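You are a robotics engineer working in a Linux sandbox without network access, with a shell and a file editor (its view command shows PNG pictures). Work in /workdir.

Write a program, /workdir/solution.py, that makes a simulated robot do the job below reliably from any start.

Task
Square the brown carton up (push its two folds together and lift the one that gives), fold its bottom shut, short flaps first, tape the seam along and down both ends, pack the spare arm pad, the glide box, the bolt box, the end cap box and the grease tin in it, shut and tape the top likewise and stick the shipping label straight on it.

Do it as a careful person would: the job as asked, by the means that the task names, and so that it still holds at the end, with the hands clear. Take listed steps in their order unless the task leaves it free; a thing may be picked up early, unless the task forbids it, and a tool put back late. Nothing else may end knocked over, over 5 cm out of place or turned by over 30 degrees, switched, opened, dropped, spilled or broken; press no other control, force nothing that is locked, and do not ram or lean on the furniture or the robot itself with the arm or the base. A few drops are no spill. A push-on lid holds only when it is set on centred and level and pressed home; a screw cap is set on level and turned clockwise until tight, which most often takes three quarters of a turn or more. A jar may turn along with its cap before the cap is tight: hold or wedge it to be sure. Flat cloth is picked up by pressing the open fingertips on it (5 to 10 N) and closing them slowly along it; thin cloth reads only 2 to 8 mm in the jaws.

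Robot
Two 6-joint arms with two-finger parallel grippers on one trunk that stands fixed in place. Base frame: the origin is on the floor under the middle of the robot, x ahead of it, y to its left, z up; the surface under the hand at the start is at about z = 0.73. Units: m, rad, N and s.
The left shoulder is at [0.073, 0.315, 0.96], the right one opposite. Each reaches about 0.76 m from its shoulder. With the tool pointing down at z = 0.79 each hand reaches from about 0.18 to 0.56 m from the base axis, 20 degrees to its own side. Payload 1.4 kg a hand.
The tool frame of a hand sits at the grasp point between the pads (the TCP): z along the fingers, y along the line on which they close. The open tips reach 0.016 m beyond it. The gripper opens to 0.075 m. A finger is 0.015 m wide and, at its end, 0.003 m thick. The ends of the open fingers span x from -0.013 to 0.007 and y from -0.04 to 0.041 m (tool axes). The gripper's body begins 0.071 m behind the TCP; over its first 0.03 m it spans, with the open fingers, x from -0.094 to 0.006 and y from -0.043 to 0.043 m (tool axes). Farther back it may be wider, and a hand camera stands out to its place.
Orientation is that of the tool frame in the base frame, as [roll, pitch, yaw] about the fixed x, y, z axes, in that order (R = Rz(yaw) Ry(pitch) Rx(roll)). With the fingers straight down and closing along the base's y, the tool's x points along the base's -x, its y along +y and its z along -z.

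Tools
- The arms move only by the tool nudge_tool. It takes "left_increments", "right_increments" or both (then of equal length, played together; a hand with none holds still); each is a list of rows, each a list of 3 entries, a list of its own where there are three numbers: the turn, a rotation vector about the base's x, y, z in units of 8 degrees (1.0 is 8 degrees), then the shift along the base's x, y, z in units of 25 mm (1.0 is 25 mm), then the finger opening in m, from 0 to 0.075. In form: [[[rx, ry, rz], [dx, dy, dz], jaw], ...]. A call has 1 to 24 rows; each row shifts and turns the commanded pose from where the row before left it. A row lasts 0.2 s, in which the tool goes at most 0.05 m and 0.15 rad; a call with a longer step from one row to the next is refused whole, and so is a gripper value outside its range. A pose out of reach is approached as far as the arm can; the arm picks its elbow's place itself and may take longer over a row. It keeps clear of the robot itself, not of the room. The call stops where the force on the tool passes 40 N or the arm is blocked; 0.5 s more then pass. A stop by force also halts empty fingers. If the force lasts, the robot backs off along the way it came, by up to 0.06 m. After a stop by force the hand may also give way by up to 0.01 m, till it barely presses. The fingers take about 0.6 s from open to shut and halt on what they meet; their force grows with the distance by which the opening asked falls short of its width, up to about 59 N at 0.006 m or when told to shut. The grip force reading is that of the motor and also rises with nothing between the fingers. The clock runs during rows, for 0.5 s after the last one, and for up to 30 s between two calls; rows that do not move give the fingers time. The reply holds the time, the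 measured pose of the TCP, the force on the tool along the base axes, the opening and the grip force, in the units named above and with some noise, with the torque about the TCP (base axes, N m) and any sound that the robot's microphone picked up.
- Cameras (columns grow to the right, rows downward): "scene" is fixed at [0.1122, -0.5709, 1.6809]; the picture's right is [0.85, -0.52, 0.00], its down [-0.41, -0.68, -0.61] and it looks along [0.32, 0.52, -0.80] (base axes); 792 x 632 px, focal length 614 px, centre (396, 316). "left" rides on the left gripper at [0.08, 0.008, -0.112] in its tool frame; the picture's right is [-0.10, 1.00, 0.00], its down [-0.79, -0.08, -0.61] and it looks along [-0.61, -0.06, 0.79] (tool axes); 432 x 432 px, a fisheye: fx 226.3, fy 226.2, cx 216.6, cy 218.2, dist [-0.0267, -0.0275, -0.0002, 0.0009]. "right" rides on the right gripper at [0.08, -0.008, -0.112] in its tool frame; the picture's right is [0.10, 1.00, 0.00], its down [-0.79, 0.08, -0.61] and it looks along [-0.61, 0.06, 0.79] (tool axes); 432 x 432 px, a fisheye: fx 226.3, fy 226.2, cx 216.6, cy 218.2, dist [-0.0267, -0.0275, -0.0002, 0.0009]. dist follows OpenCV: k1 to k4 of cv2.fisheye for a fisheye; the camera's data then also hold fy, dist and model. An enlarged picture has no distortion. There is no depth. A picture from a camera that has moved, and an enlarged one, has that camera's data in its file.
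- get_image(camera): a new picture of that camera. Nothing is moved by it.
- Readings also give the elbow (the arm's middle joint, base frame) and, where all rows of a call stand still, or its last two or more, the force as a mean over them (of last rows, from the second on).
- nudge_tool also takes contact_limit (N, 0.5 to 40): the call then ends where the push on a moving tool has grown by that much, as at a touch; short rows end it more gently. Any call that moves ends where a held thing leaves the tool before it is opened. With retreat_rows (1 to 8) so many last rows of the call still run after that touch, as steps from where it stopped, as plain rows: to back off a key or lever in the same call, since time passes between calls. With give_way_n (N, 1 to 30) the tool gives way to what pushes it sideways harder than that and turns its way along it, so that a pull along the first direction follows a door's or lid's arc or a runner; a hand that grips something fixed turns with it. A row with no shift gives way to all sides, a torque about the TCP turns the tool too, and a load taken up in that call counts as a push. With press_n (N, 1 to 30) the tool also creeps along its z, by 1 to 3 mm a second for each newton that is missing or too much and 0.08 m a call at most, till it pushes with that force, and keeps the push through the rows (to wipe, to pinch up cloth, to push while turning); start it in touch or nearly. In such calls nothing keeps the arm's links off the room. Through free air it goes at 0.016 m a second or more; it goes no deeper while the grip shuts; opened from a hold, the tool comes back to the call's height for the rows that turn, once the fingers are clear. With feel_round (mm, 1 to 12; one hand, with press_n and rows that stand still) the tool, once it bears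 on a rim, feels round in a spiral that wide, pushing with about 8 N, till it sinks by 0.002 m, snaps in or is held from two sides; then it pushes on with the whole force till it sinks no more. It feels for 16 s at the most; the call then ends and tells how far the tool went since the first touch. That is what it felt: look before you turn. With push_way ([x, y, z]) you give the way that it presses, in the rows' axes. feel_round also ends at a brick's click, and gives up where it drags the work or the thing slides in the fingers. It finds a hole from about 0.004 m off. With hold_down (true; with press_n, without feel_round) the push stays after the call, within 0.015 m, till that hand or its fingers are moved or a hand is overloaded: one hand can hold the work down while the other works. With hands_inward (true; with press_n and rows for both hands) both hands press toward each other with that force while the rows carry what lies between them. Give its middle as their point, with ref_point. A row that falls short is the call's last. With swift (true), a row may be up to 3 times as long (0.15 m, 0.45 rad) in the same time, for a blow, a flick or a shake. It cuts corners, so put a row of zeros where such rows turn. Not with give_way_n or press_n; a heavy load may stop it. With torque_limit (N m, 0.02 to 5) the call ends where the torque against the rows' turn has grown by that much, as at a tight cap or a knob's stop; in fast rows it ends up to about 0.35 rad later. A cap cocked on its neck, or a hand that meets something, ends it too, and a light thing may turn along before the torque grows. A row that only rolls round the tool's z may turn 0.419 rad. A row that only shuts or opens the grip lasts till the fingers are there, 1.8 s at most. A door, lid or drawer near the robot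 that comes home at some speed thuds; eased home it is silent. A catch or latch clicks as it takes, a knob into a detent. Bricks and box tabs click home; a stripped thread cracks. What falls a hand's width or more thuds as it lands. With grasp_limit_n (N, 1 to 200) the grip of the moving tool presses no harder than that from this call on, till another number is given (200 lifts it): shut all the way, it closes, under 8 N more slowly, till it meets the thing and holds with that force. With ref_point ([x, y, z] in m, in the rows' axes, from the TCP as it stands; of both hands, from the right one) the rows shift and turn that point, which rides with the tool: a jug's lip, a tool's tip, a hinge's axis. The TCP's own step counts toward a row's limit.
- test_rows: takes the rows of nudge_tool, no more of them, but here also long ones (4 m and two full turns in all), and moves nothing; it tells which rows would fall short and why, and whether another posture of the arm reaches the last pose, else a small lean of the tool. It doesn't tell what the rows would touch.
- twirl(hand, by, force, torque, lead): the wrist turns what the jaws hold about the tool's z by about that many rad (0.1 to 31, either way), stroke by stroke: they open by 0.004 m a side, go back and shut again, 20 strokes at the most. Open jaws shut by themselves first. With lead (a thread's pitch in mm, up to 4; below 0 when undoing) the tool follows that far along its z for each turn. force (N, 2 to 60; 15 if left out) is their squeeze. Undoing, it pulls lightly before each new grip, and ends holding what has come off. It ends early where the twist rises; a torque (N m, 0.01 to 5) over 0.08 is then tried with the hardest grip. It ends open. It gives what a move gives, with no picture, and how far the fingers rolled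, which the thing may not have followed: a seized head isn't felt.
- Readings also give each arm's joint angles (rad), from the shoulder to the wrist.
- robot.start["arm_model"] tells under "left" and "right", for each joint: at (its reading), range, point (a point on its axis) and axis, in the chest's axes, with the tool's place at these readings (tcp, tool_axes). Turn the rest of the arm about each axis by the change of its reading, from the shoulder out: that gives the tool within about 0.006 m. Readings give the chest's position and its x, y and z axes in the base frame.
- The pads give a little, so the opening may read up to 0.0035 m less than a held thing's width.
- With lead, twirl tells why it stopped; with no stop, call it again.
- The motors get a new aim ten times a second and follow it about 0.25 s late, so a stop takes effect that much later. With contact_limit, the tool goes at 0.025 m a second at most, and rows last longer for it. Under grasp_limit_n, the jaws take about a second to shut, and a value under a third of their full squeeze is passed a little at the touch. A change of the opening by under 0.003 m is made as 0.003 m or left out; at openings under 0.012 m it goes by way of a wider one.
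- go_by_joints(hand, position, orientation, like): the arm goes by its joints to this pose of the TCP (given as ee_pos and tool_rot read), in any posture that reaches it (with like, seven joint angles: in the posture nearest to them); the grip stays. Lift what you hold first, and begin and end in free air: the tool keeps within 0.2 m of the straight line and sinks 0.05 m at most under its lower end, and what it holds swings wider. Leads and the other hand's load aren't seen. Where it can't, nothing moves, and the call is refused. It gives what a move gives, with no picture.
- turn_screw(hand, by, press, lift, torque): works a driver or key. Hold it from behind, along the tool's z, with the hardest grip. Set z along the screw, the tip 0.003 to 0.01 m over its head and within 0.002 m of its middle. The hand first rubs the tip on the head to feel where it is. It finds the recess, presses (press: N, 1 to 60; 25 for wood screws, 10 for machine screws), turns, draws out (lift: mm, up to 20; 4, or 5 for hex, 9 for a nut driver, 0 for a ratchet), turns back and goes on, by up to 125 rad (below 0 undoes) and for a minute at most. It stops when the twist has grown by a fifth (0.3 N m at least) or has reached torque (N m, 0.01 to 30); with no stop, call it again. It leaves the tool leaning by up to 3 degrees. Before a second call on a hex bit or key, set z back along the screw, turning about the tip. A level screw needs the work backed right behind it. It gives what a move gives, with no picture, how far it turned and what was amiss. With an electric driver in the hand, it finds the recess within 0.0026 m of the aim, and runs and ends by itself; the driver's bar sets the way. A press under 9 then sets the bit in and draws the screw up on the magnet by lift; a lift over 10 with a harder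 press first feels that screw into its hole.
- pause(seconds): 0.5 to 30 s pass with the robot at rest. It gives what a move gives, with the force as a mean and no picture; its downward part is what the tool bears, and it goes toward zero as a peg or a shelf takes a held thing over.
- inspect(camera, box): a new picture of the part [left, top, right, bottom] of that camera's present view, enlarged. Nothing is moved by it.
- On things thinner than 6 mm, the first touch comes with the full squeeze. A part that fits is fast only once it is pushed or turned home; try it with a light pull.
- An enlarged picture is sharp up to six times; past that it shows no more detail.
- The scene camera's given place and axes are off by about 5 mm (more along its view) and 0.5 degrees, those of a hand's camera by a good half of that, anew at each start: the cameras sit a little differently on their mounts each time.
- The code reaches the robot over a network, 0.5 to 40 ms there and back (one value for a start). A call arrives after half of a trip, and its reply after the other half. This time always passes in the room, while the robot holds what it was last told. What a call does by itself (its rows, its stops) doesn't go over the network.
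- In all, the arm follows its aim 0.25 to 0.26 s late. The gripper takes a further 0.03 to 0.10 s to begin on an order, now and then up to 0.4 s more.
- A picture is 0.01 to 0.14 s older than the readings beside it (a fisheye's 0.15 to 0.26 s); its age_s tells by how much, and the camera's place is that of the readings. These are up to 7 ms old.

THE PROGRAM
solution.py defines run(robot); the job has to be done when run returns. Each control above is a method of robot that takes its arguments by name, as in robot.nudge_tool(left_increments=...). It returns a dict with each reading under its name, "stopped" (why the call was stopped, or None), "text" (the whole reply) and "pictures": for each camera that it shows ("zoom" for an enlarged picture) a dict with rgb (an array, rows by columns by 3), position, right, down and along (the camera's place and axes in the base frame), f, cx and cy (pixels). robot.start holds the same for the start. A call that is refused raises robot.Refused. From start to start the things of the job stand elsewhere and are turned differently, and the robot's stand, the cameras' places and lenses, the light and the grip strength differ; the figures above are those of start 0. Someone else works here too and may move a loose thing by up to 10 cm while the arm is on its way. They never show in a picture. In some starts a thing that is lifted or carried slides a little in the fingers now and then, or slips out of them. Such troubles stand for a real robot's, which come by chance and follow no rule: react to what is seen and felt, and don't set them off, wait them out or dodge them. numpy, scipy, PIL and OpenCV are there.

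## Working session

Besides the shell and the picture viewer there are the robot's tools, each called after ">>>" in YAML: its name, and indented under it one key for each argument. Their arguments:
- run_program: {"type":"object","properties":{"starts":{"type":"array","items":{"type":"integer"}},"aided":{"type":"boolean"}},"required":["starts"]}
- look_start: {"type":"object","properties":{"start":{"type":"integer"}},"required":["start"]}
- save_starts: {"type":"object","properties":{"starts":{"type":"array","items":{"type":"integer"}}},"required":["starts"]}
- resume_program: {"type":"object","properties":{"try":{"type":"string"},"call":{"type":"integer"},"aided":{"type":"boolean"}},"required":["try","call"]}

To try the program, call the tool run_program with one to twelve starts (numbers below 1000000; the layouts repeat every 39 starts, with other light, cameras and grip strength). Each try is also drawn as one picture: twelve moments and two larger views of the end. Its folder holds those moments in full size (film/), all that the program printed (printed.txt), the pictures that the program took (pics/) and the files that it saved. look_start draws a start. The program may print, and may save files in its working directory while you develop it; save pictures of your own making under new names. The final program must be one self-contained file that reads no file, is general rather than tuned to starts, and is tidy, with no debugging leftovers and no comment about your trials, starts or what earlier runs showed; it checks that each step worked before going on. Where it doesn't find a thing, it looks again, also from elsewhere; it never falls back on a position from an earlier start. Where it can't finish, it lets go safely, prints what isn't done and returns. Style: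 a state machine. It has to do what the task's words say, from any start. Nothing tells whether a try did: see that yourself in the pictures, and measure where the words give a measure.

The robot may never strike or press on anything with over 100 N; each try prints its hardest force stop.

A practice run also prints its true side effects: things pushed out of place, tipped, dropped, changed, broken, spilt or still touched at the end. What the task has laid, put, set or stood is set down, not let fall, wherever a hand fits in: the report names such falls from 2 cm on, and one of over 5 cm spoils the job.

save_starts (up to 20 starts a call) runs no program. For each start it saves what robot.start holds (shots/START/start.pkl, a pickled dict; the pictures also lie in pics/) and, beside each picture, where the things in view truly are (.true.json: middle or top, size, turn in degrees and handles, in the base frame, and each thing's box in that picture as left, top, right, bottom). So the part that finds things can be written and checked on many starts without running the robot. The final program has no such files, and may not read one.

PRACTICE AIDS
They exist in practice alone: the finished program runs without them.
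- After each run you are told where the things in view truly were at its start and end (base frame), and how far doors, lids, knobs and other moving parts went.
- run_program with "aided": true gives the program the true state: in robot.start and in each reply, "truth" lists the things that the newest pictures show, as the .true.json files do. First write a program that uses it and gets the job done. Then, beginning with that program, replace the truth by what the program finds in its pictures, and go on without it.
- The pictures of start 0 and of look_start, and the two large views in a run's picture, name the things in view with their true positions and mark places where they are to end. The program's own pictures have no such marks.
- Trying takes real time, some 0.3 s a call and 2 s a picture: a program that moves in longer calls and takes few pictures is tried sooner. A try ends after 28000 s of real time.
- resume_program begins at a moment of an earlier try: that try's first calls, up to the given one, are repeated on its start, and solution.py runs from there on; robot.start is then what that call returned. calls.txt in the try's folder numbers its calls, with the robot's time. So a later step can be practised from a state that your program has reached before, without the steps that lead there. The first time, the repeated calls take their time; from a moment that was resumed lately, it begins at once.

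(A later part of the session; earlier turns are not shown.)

```bash
cd /workdir; sed -n 104,126p dev/job2.py; dev/l "19|2" 170 | grep -vE "haul|    f[0-9]|survey|find met|grip r|set r|held met" | awk '/== square_up/{p=1} /^##/{p=0;print} p' | cut -c1-175; ls runs/066_start6/pics | sed -n 1,200p | tr '\n' ' ' | cut -c1-1500
```

```text
    a*=DEG; return side*(half-r*np.sin(a)+off*np.cos(a)),z0+r*np.cos(a)+off*np.sin(a)
def s_short(g):
    if g.n==395:
        for h in HANDS: g.cmd[h]=g.goal[h]=g.pose(h); g.bias[h]=np.zeros(6); g.lead[h]=np.zeros(6)
    K,th,_=g.carton(); U=upright(K)
    def at(h,a,r=None,off=0.007):
        s=SIDE[h]; y,z=on_flap(s,a,r or np.interp(a,[0,60,140],[0.068,0.062,0.054]),0.12,0.047,off); lean=np.interp(a,[0,90,140],[25,25,5])*DEG
        return least_pose(h,lambda f:U@tip([-0.015,y,z],[np.tan(f*DEG),-s*np.tan(lean),-1],-X),range(0,60,2),0.13)
    def implied(h):
        p=apply(inv(U)@g.pose(h),0.016*Z); d,z=0.12-SIDE[h]*p[1],p[2]-0.047
        return (np.arctan2(d,z)+np.arcsin(0.007/np.hypot(d,z)))/DEG
    g.move(**{h:[least_pose(h,lambda f:tip([*g.goal[h][:2,3],U[2,3]+0.18],[np.tan(f*DEG),-SIDE[h]*0.5,-1],-X),range(0,70,2)),at(h,0,0.125,0.025),at(h,0,0.068,0.022)] for h in HANDS},jaws=dict(left=0,right=0))
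    g.rows({h:[at(h,a) for a in np.arange(0,141,5)] for h in HANDS})
    for h in HANDS: g.push[h]=2.5*unit(SIDE[h]*U[:3,1]-0.8*Z)
    aim={h:150 for h in HANDS}
    for k in range(4):
        g.rows({h:[at(h,aim[h])]*3 for h in HANDS}); log([round(implied(h)) for h in HANDS]); g.carton('bend')
        if min(map(implied,HANDS))>147: break
        for h in HANDS: aim[h]+=np.clip(151-implied(h),0,10)
    g.say('fold'); g.call('pause',seconds=30); g.carton('held')
    for h in HANDS: g.push[h]=0*Z
    g.rows({h:[at(h,a) for a in np.arange(140,69,-10)] for h in HANDS}); g.carton('rest')
    return 'long'
## 066_start19
93 == square_up t=117
97 carton met [0.59] at 0.563 0.173 -14 open 22 flaps 0/0/-1/-1 err [-1.5 1.6 0.5] -0.7 tilt 0 open 21.7 bot 0/0/0/-0 top 0/0/0/-0
107    ninety T[0.565 0.167 0.819] a[0.98 -0.21 -0.00] b-12 tilt 1 open 86.0 bot 0/0/0/-0 top 0/0/0/-0 F [ 1 0 -3] [ 0 2 -2]
111    shifted T[0.535 0.048 0.818] a[0.98 -0.18 -0.00] b-10 tilt 0 open 85.4 bot 0/0/0/-0 top 0/0/0/-0 F [ 1 -2 2] [ 0 2 -7]
114    alone T[0.535 0.049 0.818] a[0.98 -0.18 0.00] b-10 tilt 0 open 85.8 bot 0/0/0/-0 top 0/0/0/-0 F [ 0 1 -1] [ 0 2 -7]
116    114 T[0.545 0.097 0.813] a[0.98 -0.18 0.00] b-10 tilt -0 open 110.7 bot 0/0/0/-0 top 0/0/0/-0 F [ 0 0 -1] [ 0 -1 -5]
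118    over T[0.553 0.121 0.793] a[0.98 -0.19 0.00] b-11 tilt -0 open 135.0 bot 0/0/0/-0 top 0/0/0/-0 F [ 0 0 -1] [ 1 -1 -4]
123 carton met [0.34 0.37 0.67 0.40] at 0.535 0.048 -11 open 81 flaps -0/0/-1/-1 err [-3. 3.3 -0. ] 0.3 tilt -0 open 82.5 bot 0/0/0/-0 top 0/0/0/-0
123 == stand_up t=156
127 carton met [0.59] at 0.534 0.043 -11 open 82 flaps 1/-0/-1/-1 err [-3.5 0.9 0.3] -0.0 tilt 0 open 82.0 bot 0/0/0/-0 top 0/0/0/-0
134    pinch l dp [1 0 2] F [-0.4 -0.1 0.3] jaw 3.1
134    pinch r dp [-3 -2 -4] F [-0.5 -0.2 1.3] jaw 3.1
135    carried l dp [2 0 0] F [-0.4 0.1 0.3] jaw 3.1
135    carried r dp [-2 0 0] F [ 0.4 -0.1 -0.3] jaw 3.1
136    carried T[0.453 0.039 0.889] a[0.65 0.01 -0.76] b0 tilt 0 open 89.4 bot 0/-1/0/0 top 0/0/0/-0 F [0 0 0] [0 0 0]
143    carried l dp [0 2 8] F [-0.1 -1.5 -4. ] jaw 2.8
143    carried r dp [-1 2 11] F [ 1.2 0.6 -3. ] jaw 2.8
144    carried T[0.403 0.041 0.868] a[0.01 0.02 -1.00] b59 tilt 0 open 88.9 bot 0/-1/0/-0 top 0/0/0/-0 F [ 0 -2 -4] [ 1 1 -3]
149 carton met [0.59] at 0.404 0.046 59 open 88 flaps 1/-0/-1/-1 err [-2.4 -0.7 0.9] -0.0 tilt -0 open 88.5 bot 0/-1/0/2 top 0/0/0/-0
149 == fold_short t=199
153 carton met [0.66] at 0.404 0.046 59 open 89 flaps 1/0/-1/-1 err [-2.4 -0.2 0.7] 0.4 tilt -0 open 88.5 bot 0/-1/0/2 top 0/0/0/-0
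158    bend 145 147 T[0.409 0.046 0.866] a[0.00 0.00 -1.00] b60 tilt 0 open 87.3 bot -1/143/0/134 top 0/0/0/-0 F [-2 2 -2] [ 2 0 -5]
160    bend 153 148 T[0.409 0.046 0.866] a[0.00 0.00 -1.00] b60 tilt 0 open 87.3 bot -1/150/0/134 top 0/0/0/-0 F [-1 2 -2] [ 2 -1 -5]
162    held T[0.409 0.046 0.866] a[0.00 0.00 -1.00] b60 tilt -0 open 87.3 bot -1/152/0/135 top 0/0/0/-0 F [-1 2 -2] [ 2 -1 -6]
166 carton met [0.56] at 0.408 0.042 60 open 88 flaps -1/95/-4/86 err [-0.4 -3.8 0.9] 0.1 tilt -0 open 87.7 bot -2/93/-1/82 top 0/0/0/-0
166 == fold_long t=248
170 carton met [0.53] at 0.405 0.046 60 open 88 flaps -1/95/-4/86 err [-2.9 0.1 0.7] 0.2 tilt -0 open 87.7 bot -2/93/-1/82 top 1/0/0/-0
174    stroke 34 10 T[0.410 0.041 0.866] a[-0.00 -0.00 -1.00] b61 tilt 0 open 90.4 bot 10/93/25/83 top 1/0/0/-0 F [-1 -6 -5] [ 1 4 -1]
179    stroke 30 50 T[0.419 0.052 0.866] a[-0.00 -0.00 -1.00] b63 tilt -0 open 90.2 bot 19/93/24/83 top -0/0/0/-0 F [-3 -5 -3] [ 3 9 -5]
182    stroke 50 52 T[0.416 0.064 0.866] a[-0.00 -0.00 -1.00] b69 tilt 0 open 90.8 bot 16/93/31/84 top 1/0/0/-0 F [ -1 -10 -7] [ 3 9 -4]
185    stroke 90 90 T[0.430 0.123 0.866] a[-0.00 0.00 -1.00] b79 tilt 0 open 89.9 bot 12/115/38/86 top -2/0/2/-0 F [-1 0 -1] [-1 1 -3]
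190 carton met [0.21 0.18 0.44 0.43] at 0.425 0.121 79 open 88 flaps 10/93/18/85 err [-3.6 -3.5 0.8] 1.4 tilt 0 open 89.9 bot 7/93/38/86 top -1/0/2/-0
191    TROUBLE fold_long a long flap didn't fold T[0.429 0.125 0.866] a[-0.00 -0.00 -1.00] b78 tilt 0 open 89.9 bot 7/93/38/86 top -1/0/2/-0 F [ 0 0 -1] [0 0 0]
199 carton met [0.14 0.54] at 0.452 0.169 100 open 88 flaps 10/93/18/85 err [-2. -5.9 0.8] 1.0 tilt -0 open 89.7 bot 8/93/38/86 top -1/0/2/-0
204    bend 139 157 T[0.434 0.224 0.868] a[0.01 0.00 -1.00] b95 tilt -1 open 90.8 bot 5/125/86/86 top -1/0/2/-0 F [-2 -1 -4] [0 0 0]
206    bend 152 157 T[0.429 0.223 0.872] a[0.05 0.00 -1.00] b95 tilt -3 open 90.9 bot 5/132/89/86 top -0/0/2/-0 F [-1 -2 -6] [ 0 -1 0]
208    held T[0.427 0.222 0.874] a[0.06 0.01 -1.00] b95 tilt -4 open 91.1 bot 5/134/90/86 top -0/0/2/-0 F [-1 -1 -4] [0 0 0]
212 carton met [0.23 0.50] at 0.437 0.216 94 open 90 flaps 2/90/1/90 err [-0.3 0.7 0.7] -1.3 tilt 0 open 88.9 bot 5/93/53/88 top -0/0/2/0
212 == fold_long t=350
216 carton met [0.57] at 0.436 0.221 96 open 90 flaps 5/90/2/91 err [-2.6 2.6 0.6] 0.1 tilt 0 open 88.9 bot 5/93/53/88 top -0/0/1/0
220    stroke 34 10 T[0.430 0.229 0.866] a[-0.00 -0.00 -1.00] b91 tilt 0 open 88.9 bot 5/93/55/88 top -0/0/1/0 F [0 0 0] [-1 0 0]
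225    stroke 30 50 T[0.423 0.263 0.866] a[0.00 -0.00 -1.00] b84 tilt -0 open 89.6 bot 7/92/53/88 top -0/0/1/0 F [-1 -1 0] [ 0 1 -1]
228    stroke 50 52 T[0.422 0.263 0.866] a[-0.00 -0.00 -1.00] b84 tilt 0 open 89.6 bot 7/92/53/88 top -0/0/1/0 F [ 1 0 -1] [ 0 1 -1]
231    stroke 90 90 T[0.431 0.265 0.866] a[-0.00 -0.00 -1.00] b85 tilt 0 open 92.0 bot 4/92/53/86 top -0/0/1/0 F [ 8 0 -15] [-1 4 -6]
236 carton met [0.25 0.23 0.43 0.42] at 0.427 0.266 85 open 90 flaps 8/95/9/85 err [-3. 2.8 0.8] 0.6 tilt -0 open 91.8 bot 7/92/52/86 top 1/0/1/0
237    TROUBLE fold_long a long flap didn't fold T[0.430 0.263 0.866] a[-0.00 -0.00 -1.00] b85 tilt -0 open 91.8 bot 7/92/52/86 top 1/0/1/0 F [ 0 0 -1] [ 0 -1 0]
## 066_start2
97 == square_up t=122
101 carton met [0.48] at 0.541 0.034 -1 open 22 flaps -0/0/0/-0 err [-0.8 0.3 0.5] 0.1 tilt -0 open 22.0 bot 0/0/0/-0 top 0/0/0/-0
110    ninety T[0.541 0.036 0.820] a[1.00 -0.02 -0.00] b-1 tilt 0 open 89.3 bot 0/0/0/-0 top 0/0/0/-0 F [ 0 0 -3] [ 0 1 -1]
114    shifted T[0.543 -0.040 0.820] a[1.00 0.03 0.00] b1 tilt 1 open 85.8 bot 0/0/0/-0 top 0/0/0/-0 F [ 0 -2 2] [-1 2 -7]
117    alone T[0.542 -0.039 0.818] a[1.00 0.03 0.00] b2 tilt -0 open 85.4 bot 0/0/0/-0 top 1/0/0/-0 F [0 0 1] [-1 1 -6]
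119    114 T[0.538 0.008 0.813] a[1.00 0.03 -0.00] b2 tilt -0 open 110.5 bot 0/0/0/-0 top 1/0/0/-0 F [0 0 1] [ 0 -2 -5]
121    over T[0.536 0.030 0.793] a[1.00 0.03 0.00] b1 tilt -0 open 135.0 bot 0/0/0/-0 top 1/0/0/-0 F [0 0 1] [ 2 -1 -5]
126 carton met [0.31 0.40 0.64 0.59] at 0.537 -0.041 1 open 81 flaps -1/0/0/-0 err [-0.5 1.5 0.2] 0.1 tilt 0 open 81.4 bot 0/0/0/-0 top 1/0/0/-0
126 == stand_up t=160
131 carton met [0.68] at 0.537 -0.042 1 open 80 flaps -0/1/1/0 err [-0.7 0.2 0.3] -0.0 tilt 0 open 80.8 bot 0/0/0/-0 top 1/0/0/-0
138    pinch l dp [ 1 -2 0] F [-0.6 0.3 0.5] jaw 3.0
138    pinch r dp [0 0 0] F [-0.8 -0.2 1.1] jaw 3.0
139    carried l dp [ 0 -1 2] F [ 0.1 0.2 -0.5] jaw 3.0
139    carried r dp [1 0 2] F [-0.3 -0. -0.3] jaw 3.0
140    carried T[0.450 -0.052 0.890] a[0.65 -0.01 -0.76] b1 tilt -1 open 88.6 bot 0/1/0/0 top 1/0/0/-0 F [0 0 0] [0 0 0]
147    carried l dp [-2 -1 7] F [ 0.4 0. -1.2] jaw 3.0
147    carried r dp [0 5 8] F [ 0.1 -0.8 -1.5] jaw 3.0
148    carried T[0.399 -0.052 0.866] a[-0.00 0.00 -1.00] b46 tilt 0 open 90.4 bot 0/-1/0/0 top 1/0/0/-0 F [ 0 0 -1] [ 0 -1 -2]
153 carton met [0.53] at 0.397 -0.050 47 open 90 flaps 0/0/0/-0 err [-1.6 1. 0.9] 0.3 tilt 0 open 90.0 bot 0/-1/0/0 top 1/0/0/-0
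153 == fold_short t=204
157 carton met [0.67] at 0.399 -0.050 46 open 90 flaps -0/-0/1/-1 err [-0.4 1.5 0.7] -0.1 tilt -0 open 90.0 bot 0/-1/0/0 top 1/0/0/-0
162    bend 142 148 T[0.397 -0.049 0.866] a[0.00 -0.00 -1.00] b47 tilt -0 open 87.8 bot -2/138/0/139 top 1/0/0/-0 F [-2 2 -3] [ 1 -2 -2]
164    bend 147 152 T[0.398 -0.049 0.866] a[0.00 -0.00 -1.00] b47 tilt -0 open 87.8 bot 0/143/0/143 top 1/0/0/-0 F [-2 2 -3] [ 1 -2 -2]
166    bend 147 152 T[0.398 -0.049 0.866] a[-0.00 -0.00 -1.00] b47 tilt 0 open 87.8 bot 0/143/0/144 top 1/0/0/-0 F [-2 2 -3] [ 1 -2 -2]
168    bend 148 153 T[0.397 -0.049 0.867] a[0.00 -0.00 -1.00] b47 tilt -0 open 87.8 bot 0/143/0/146 top 1/0/0/-0 F [-2 2 -3] [ 1 -2 -2]
170    held T[0.397 -0.048 0.867] a[0.01 -0.00 -1.00] b47 tilt -0 open 87.6 bot 0/143/0/150 top 1/0/0/-0 F [-2 3 -3] [ 1 -1 -2]
174 carton met [0.61] at 0.395 -0.047 46 open 88 flaps 2/94/-1/92 err [ 0.1 -0.7 0.8] -0.3 tilt -0 open 87.7 bot 0/93/-1/94 top 1/0/0/-0
174 == fold_long t=256
178 carton met [0.51] at 0.394 -0.046 46 open 88 flaps 1/94/-1/94 err [-1.6 0.4 0.7] 0.2 tilt -0 open 87.7 bot 0/93/-1/94 top 1/0/0/-0
182    stroke 34 10 T[0.396 -0.048 0.866] a[-0.00 -0.00 -1.00] b48 tilt -0 open 87.7 bot 11/93/33/94 top 0/0/0/-0 F [-4 -3 -2] [2 1 2]
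187    stroke 30 50 T[0.396 -0.047 0.866] a[-0.00 0.00 -1.00] b48 tilt 0 open 87.7 bot 47/93/27/93 top 0/0/0/-0 F [-3 -4 -3] [ 3 2 -2]
190    stroke 50 52 T[0.394 -0.048 0.866] a[-0.00 -0.00 -1.00] b49 tilt 0 open 88.1 bot 51/89/42/91 top 2/0/0/-0 F [-4 -5 -4] [ 3 2 -1]
193    stroke 90 90 T[0.396 -0.046 0.866] a[-0.00 -0.00 -1.00] b49 tilt 0 open 88.1 bot 90/90/90/91 top -0/0/0/-0 F [ 1 -2 -8] [ 1 0 -4]
198 carton met [0.35 0.54] at 0.395 -0.045 49 open 88 flaps 55/91/55/90 err [-0.1 2.1 0.7] -0.2 tilt 0 open 88.0 bot 53/89/53/91 top 1/0/0/-0
198 == tape t=294
216 carton met [0.56] at 0.394 -0.043 49 open 88 flaps 53/91/51/90 err [-0.7 3.6 0.8] -0.3 tilt 0 open 88.0 bot 53/89/53/91 top 1/0/0/-0
221 carton met [0.47] at 0.394 -0.039 48 open 88 flaps 90/90/89/90 err [-2.2 6.8 0.9] -1.0 tilt 0 open 87.8 bot 90/90/90/91 top 1/0/0/-0
225   roll at [ 1. -139. 4.] steer -1 F [ 0.3 3.1 -0.6] heard 
226    ! nudge_tool {'heard': 'rip'}
226   roll at [ 1. -135. 4.] steer -1 F [-0. 5.8 0.1] heard rip
227   roll at [ -0. -134. 9.] steer -1 F [-1.1 5.8 1.3] heard 
228    ! nudge_tool {'heard': 'rip'}
228   roll at [ -1. -134. 19.] steer 0 F [-0.5 5.8 0.9] heard rip
229   roll at [ -1. -134. 27.] steer 0 F [-0.8 5.8 1.1] heard 
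230    ! nudge_tool {'heard': 'rip'}
230   roll at [ -1. -133. 38.] steer 0 F [-0.4 5.8 0.8] heard rip
231    ! nudge_tool {'heard': 'rip'}
231   roll at [ 6. -127. 59.] steer -3 F [-0.3 5. -0.7] heard rip
232   roll at [ 2. -128. 63.] steer -4 F [-2. 0.2 0.5] heard 
233   roll at [ -2. -128. 72.] steer -3 F [-0.5 -0.2 -0.1] heard 
234   roll at [ -0. -115. 74.] steer -3 F [ 0.9 -0.3 -1.5] heard 
235    ! nudge_tool {'heard': 'rip'}
235   roll at [ -10. -101. 61.] steer 2 F [-0.1 0.4 -6.4] heard rip
236   roll at [ -6. -94. 61.] steer 5 F [ 0.9 0.6 -7.3] heard 
237   roll at [ -5. -86. 61.] steer 8 F [ 1.3 0.8 -7.7] heard 
238    ! nudge_tool {'heard': 'rip'}
238   roll at [ -2. -75. 62.] steer 9 F [ 1.1 0.7 -7.4] heard rip
239   roll at [ -1. -65. 62.] steer 9 F [ 1.4 0.8 -7.9] heard 
240    ! nudge_tool {'heard': 'rip'}
240   roll at [ -0. -56. 61.] steer 9 F [ 1.2 0.8 -7.9] heard rip
241   roll at [ 0. -44. 62.] steer 9 F [ 0.8 0.7 -7.4] heard 
242    ! nudge_tool {'heard': 'rip'}
242   roll at [ 1. -35. 62.] steer 9 F [ 1.2 0.7 -7.9] heard rip
243   roll at [ 0. -25. 62.] steer 9 F [ 1.4 0.7 -8.2] heard 
244    ! nudge_tool {'heard': 'rip'}
244   roll at [ 1. -15. 62.] steer 8 F [ 1. 0.8 -7.7] heard rip
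245   roll at [ 0. -4. 62.] steer 8 F [ 1. 0.8 -7.7] heard 
250 carton met [0.41 0.42] at 0.395 -0.043 49 open 88 flaps 91/90/88/90 err [0.2 2.8 0.7] 0.1 tilt 0 open 87.9 bot 90/90/90/91 top 1/0/1/-0
253    ! nudge_tool {'heard': 'rip'}
253   roll at [ 4. 13. 63.] steer 7 F [-0.2 0.3 -6.5] heard rip
254    ! nudge_tool {'heard': 'rip'}
254   roll at [-0. 24. 63.] steer 7 F [ 0.8 0.1 -7.4] heard rip
255   roll at [-1. 33. 63.] steer 7 F [ 1.9 -0.2 -8.6] heard 
256   roll at [ 3. 42. 62.] steer 6 F [ 1.7 -0.4 -8.7] heard 
257    ! nudge_tool {'heard': 'rip'}
257   roll at [ 4. 52. 62.] steer 4 F [ 1. -0. -7.3] heard rip
258   roll at [ 3. 63. 61.] steer 3 F [ 0.8 -0. -6.9] heard 
259    ! nudge_tool {'heard': 'rip'}
259   roll at [ 2. 74. 61.] steer 2 F [ 0.7 -0.1 -6.8] heard rip
260   roll at [ 2. 84. 61.] steer 1 F [ 0.7 -0. -6.8] heard 
261    ! nudge_tool {'heard': 'rip'}
261   roll at [ 1. 93. 62.] steer 0 F [ 1.3 -0.3 -7.2] heard rip
262   roll at [ 1. 103. 61.] steer 0 F [ 1.1 -0.2 -7.1] heard 
263    ! nudge_tool {'heard': 'rip'}
263   roll at [ 1. 112. 61.] steer -1 F [ 0.3 0.6 -5.9] heard rip
264   roll at [ 0. 122. 61.] steer -1 F [ 0.5 0.1 -7.1] heard 
265   roll at [ -1. 117. 66.] steer 0 F [-0.1 -0.1 0. ] heard 
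266   roll at [ -2. 130. 68.] steer 1 F [-0. 0. 0.5] heard 
267    ! nudge_tool {'right hand out of reach, approached as far as the arm can': "row 1 (row 1: the arm would meet the robot's body; short by 0.019 m and 0.035 rad)"}
268    TROUBLE tape a hand fell short of its place T[0.394 -0.047 0.866] a[-0.00 0.00 -1.00] b49 tilt 0 open 87.9 bot 90/90/90/91 top 1/0/0/-0 F [ -1 0 -12] [ 0 -1 -3]
271    ! nudge_tool {'right hand out of reach, approached as far as the arm can': "row 1 (row 1: the arm would meet the robot's body; short by 0.019 m and 0.017 rad)"}
000_left.json 000_left.png 000_right.json 000_right.png 000_scene.json 000_scene.png 002_scene.json 002_scene.png 003_left.json 003_left.png 004_right.json 004_right.png 007_left.json 007_left.png 008_right.json 008_right.png 010_left.json 010_left.png 011_right.json 011_right.png 014_left.json 014_left.png 015_right.json 015_right.png 017_left.json 017_left.png 018_right.json 018_right.png 021_left.json 021_left.png 022_right.json 022_right.png 026_zoom.json 026_zoom.png 027_right.json 027_right.png 038_zoom.json 038_zoom.png 039_right.json 039_right.png 047_zoom.json 047_zoom.png 048_right.json 048_right.png 049_zoom.json 049_zoom.png 052_zoom.json 052_zoom.png 053_left.json 053_left.png 054_right.json 054_right.png 067_zoom.json 067_zoom.png 068_left.json 068_left.png 069_right.json 069_right.png 071_zoom.json 071_zoom.png 072_left.json 072_left.png 073_right.json 073_right.png 090_zoom.json 090_zoom.png 092_zoom.json 092_zoom.png 094_zoom.json 094_zoom.png 096_zoom.json 096_zoom.png 099_zoom.json 099_zoom.png 101_zoom.json 101_zoom.png 106_zoom.json 106_zoom.png 109_zoom.json 109_zoom.png 114_zoom.json 114_zoom.png 115_left.json 115_left.png 116_right.json 116_right.png 118_zoom.json 118_zoom.png 119_left.json 119_left.png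 120_right.json 120_right.png 131_zoom.json 131_zoom.png 136_zoom.json 136_zoom.png 139_zoom.json 139_zoom.png 142_zoom.json 142_zoom.png 144_zoom.json 144_zoom.png 147_zoom.json 147_zoom.png 148_left.json 148_left.png 149_right.json 149_right.png 150_zo
```

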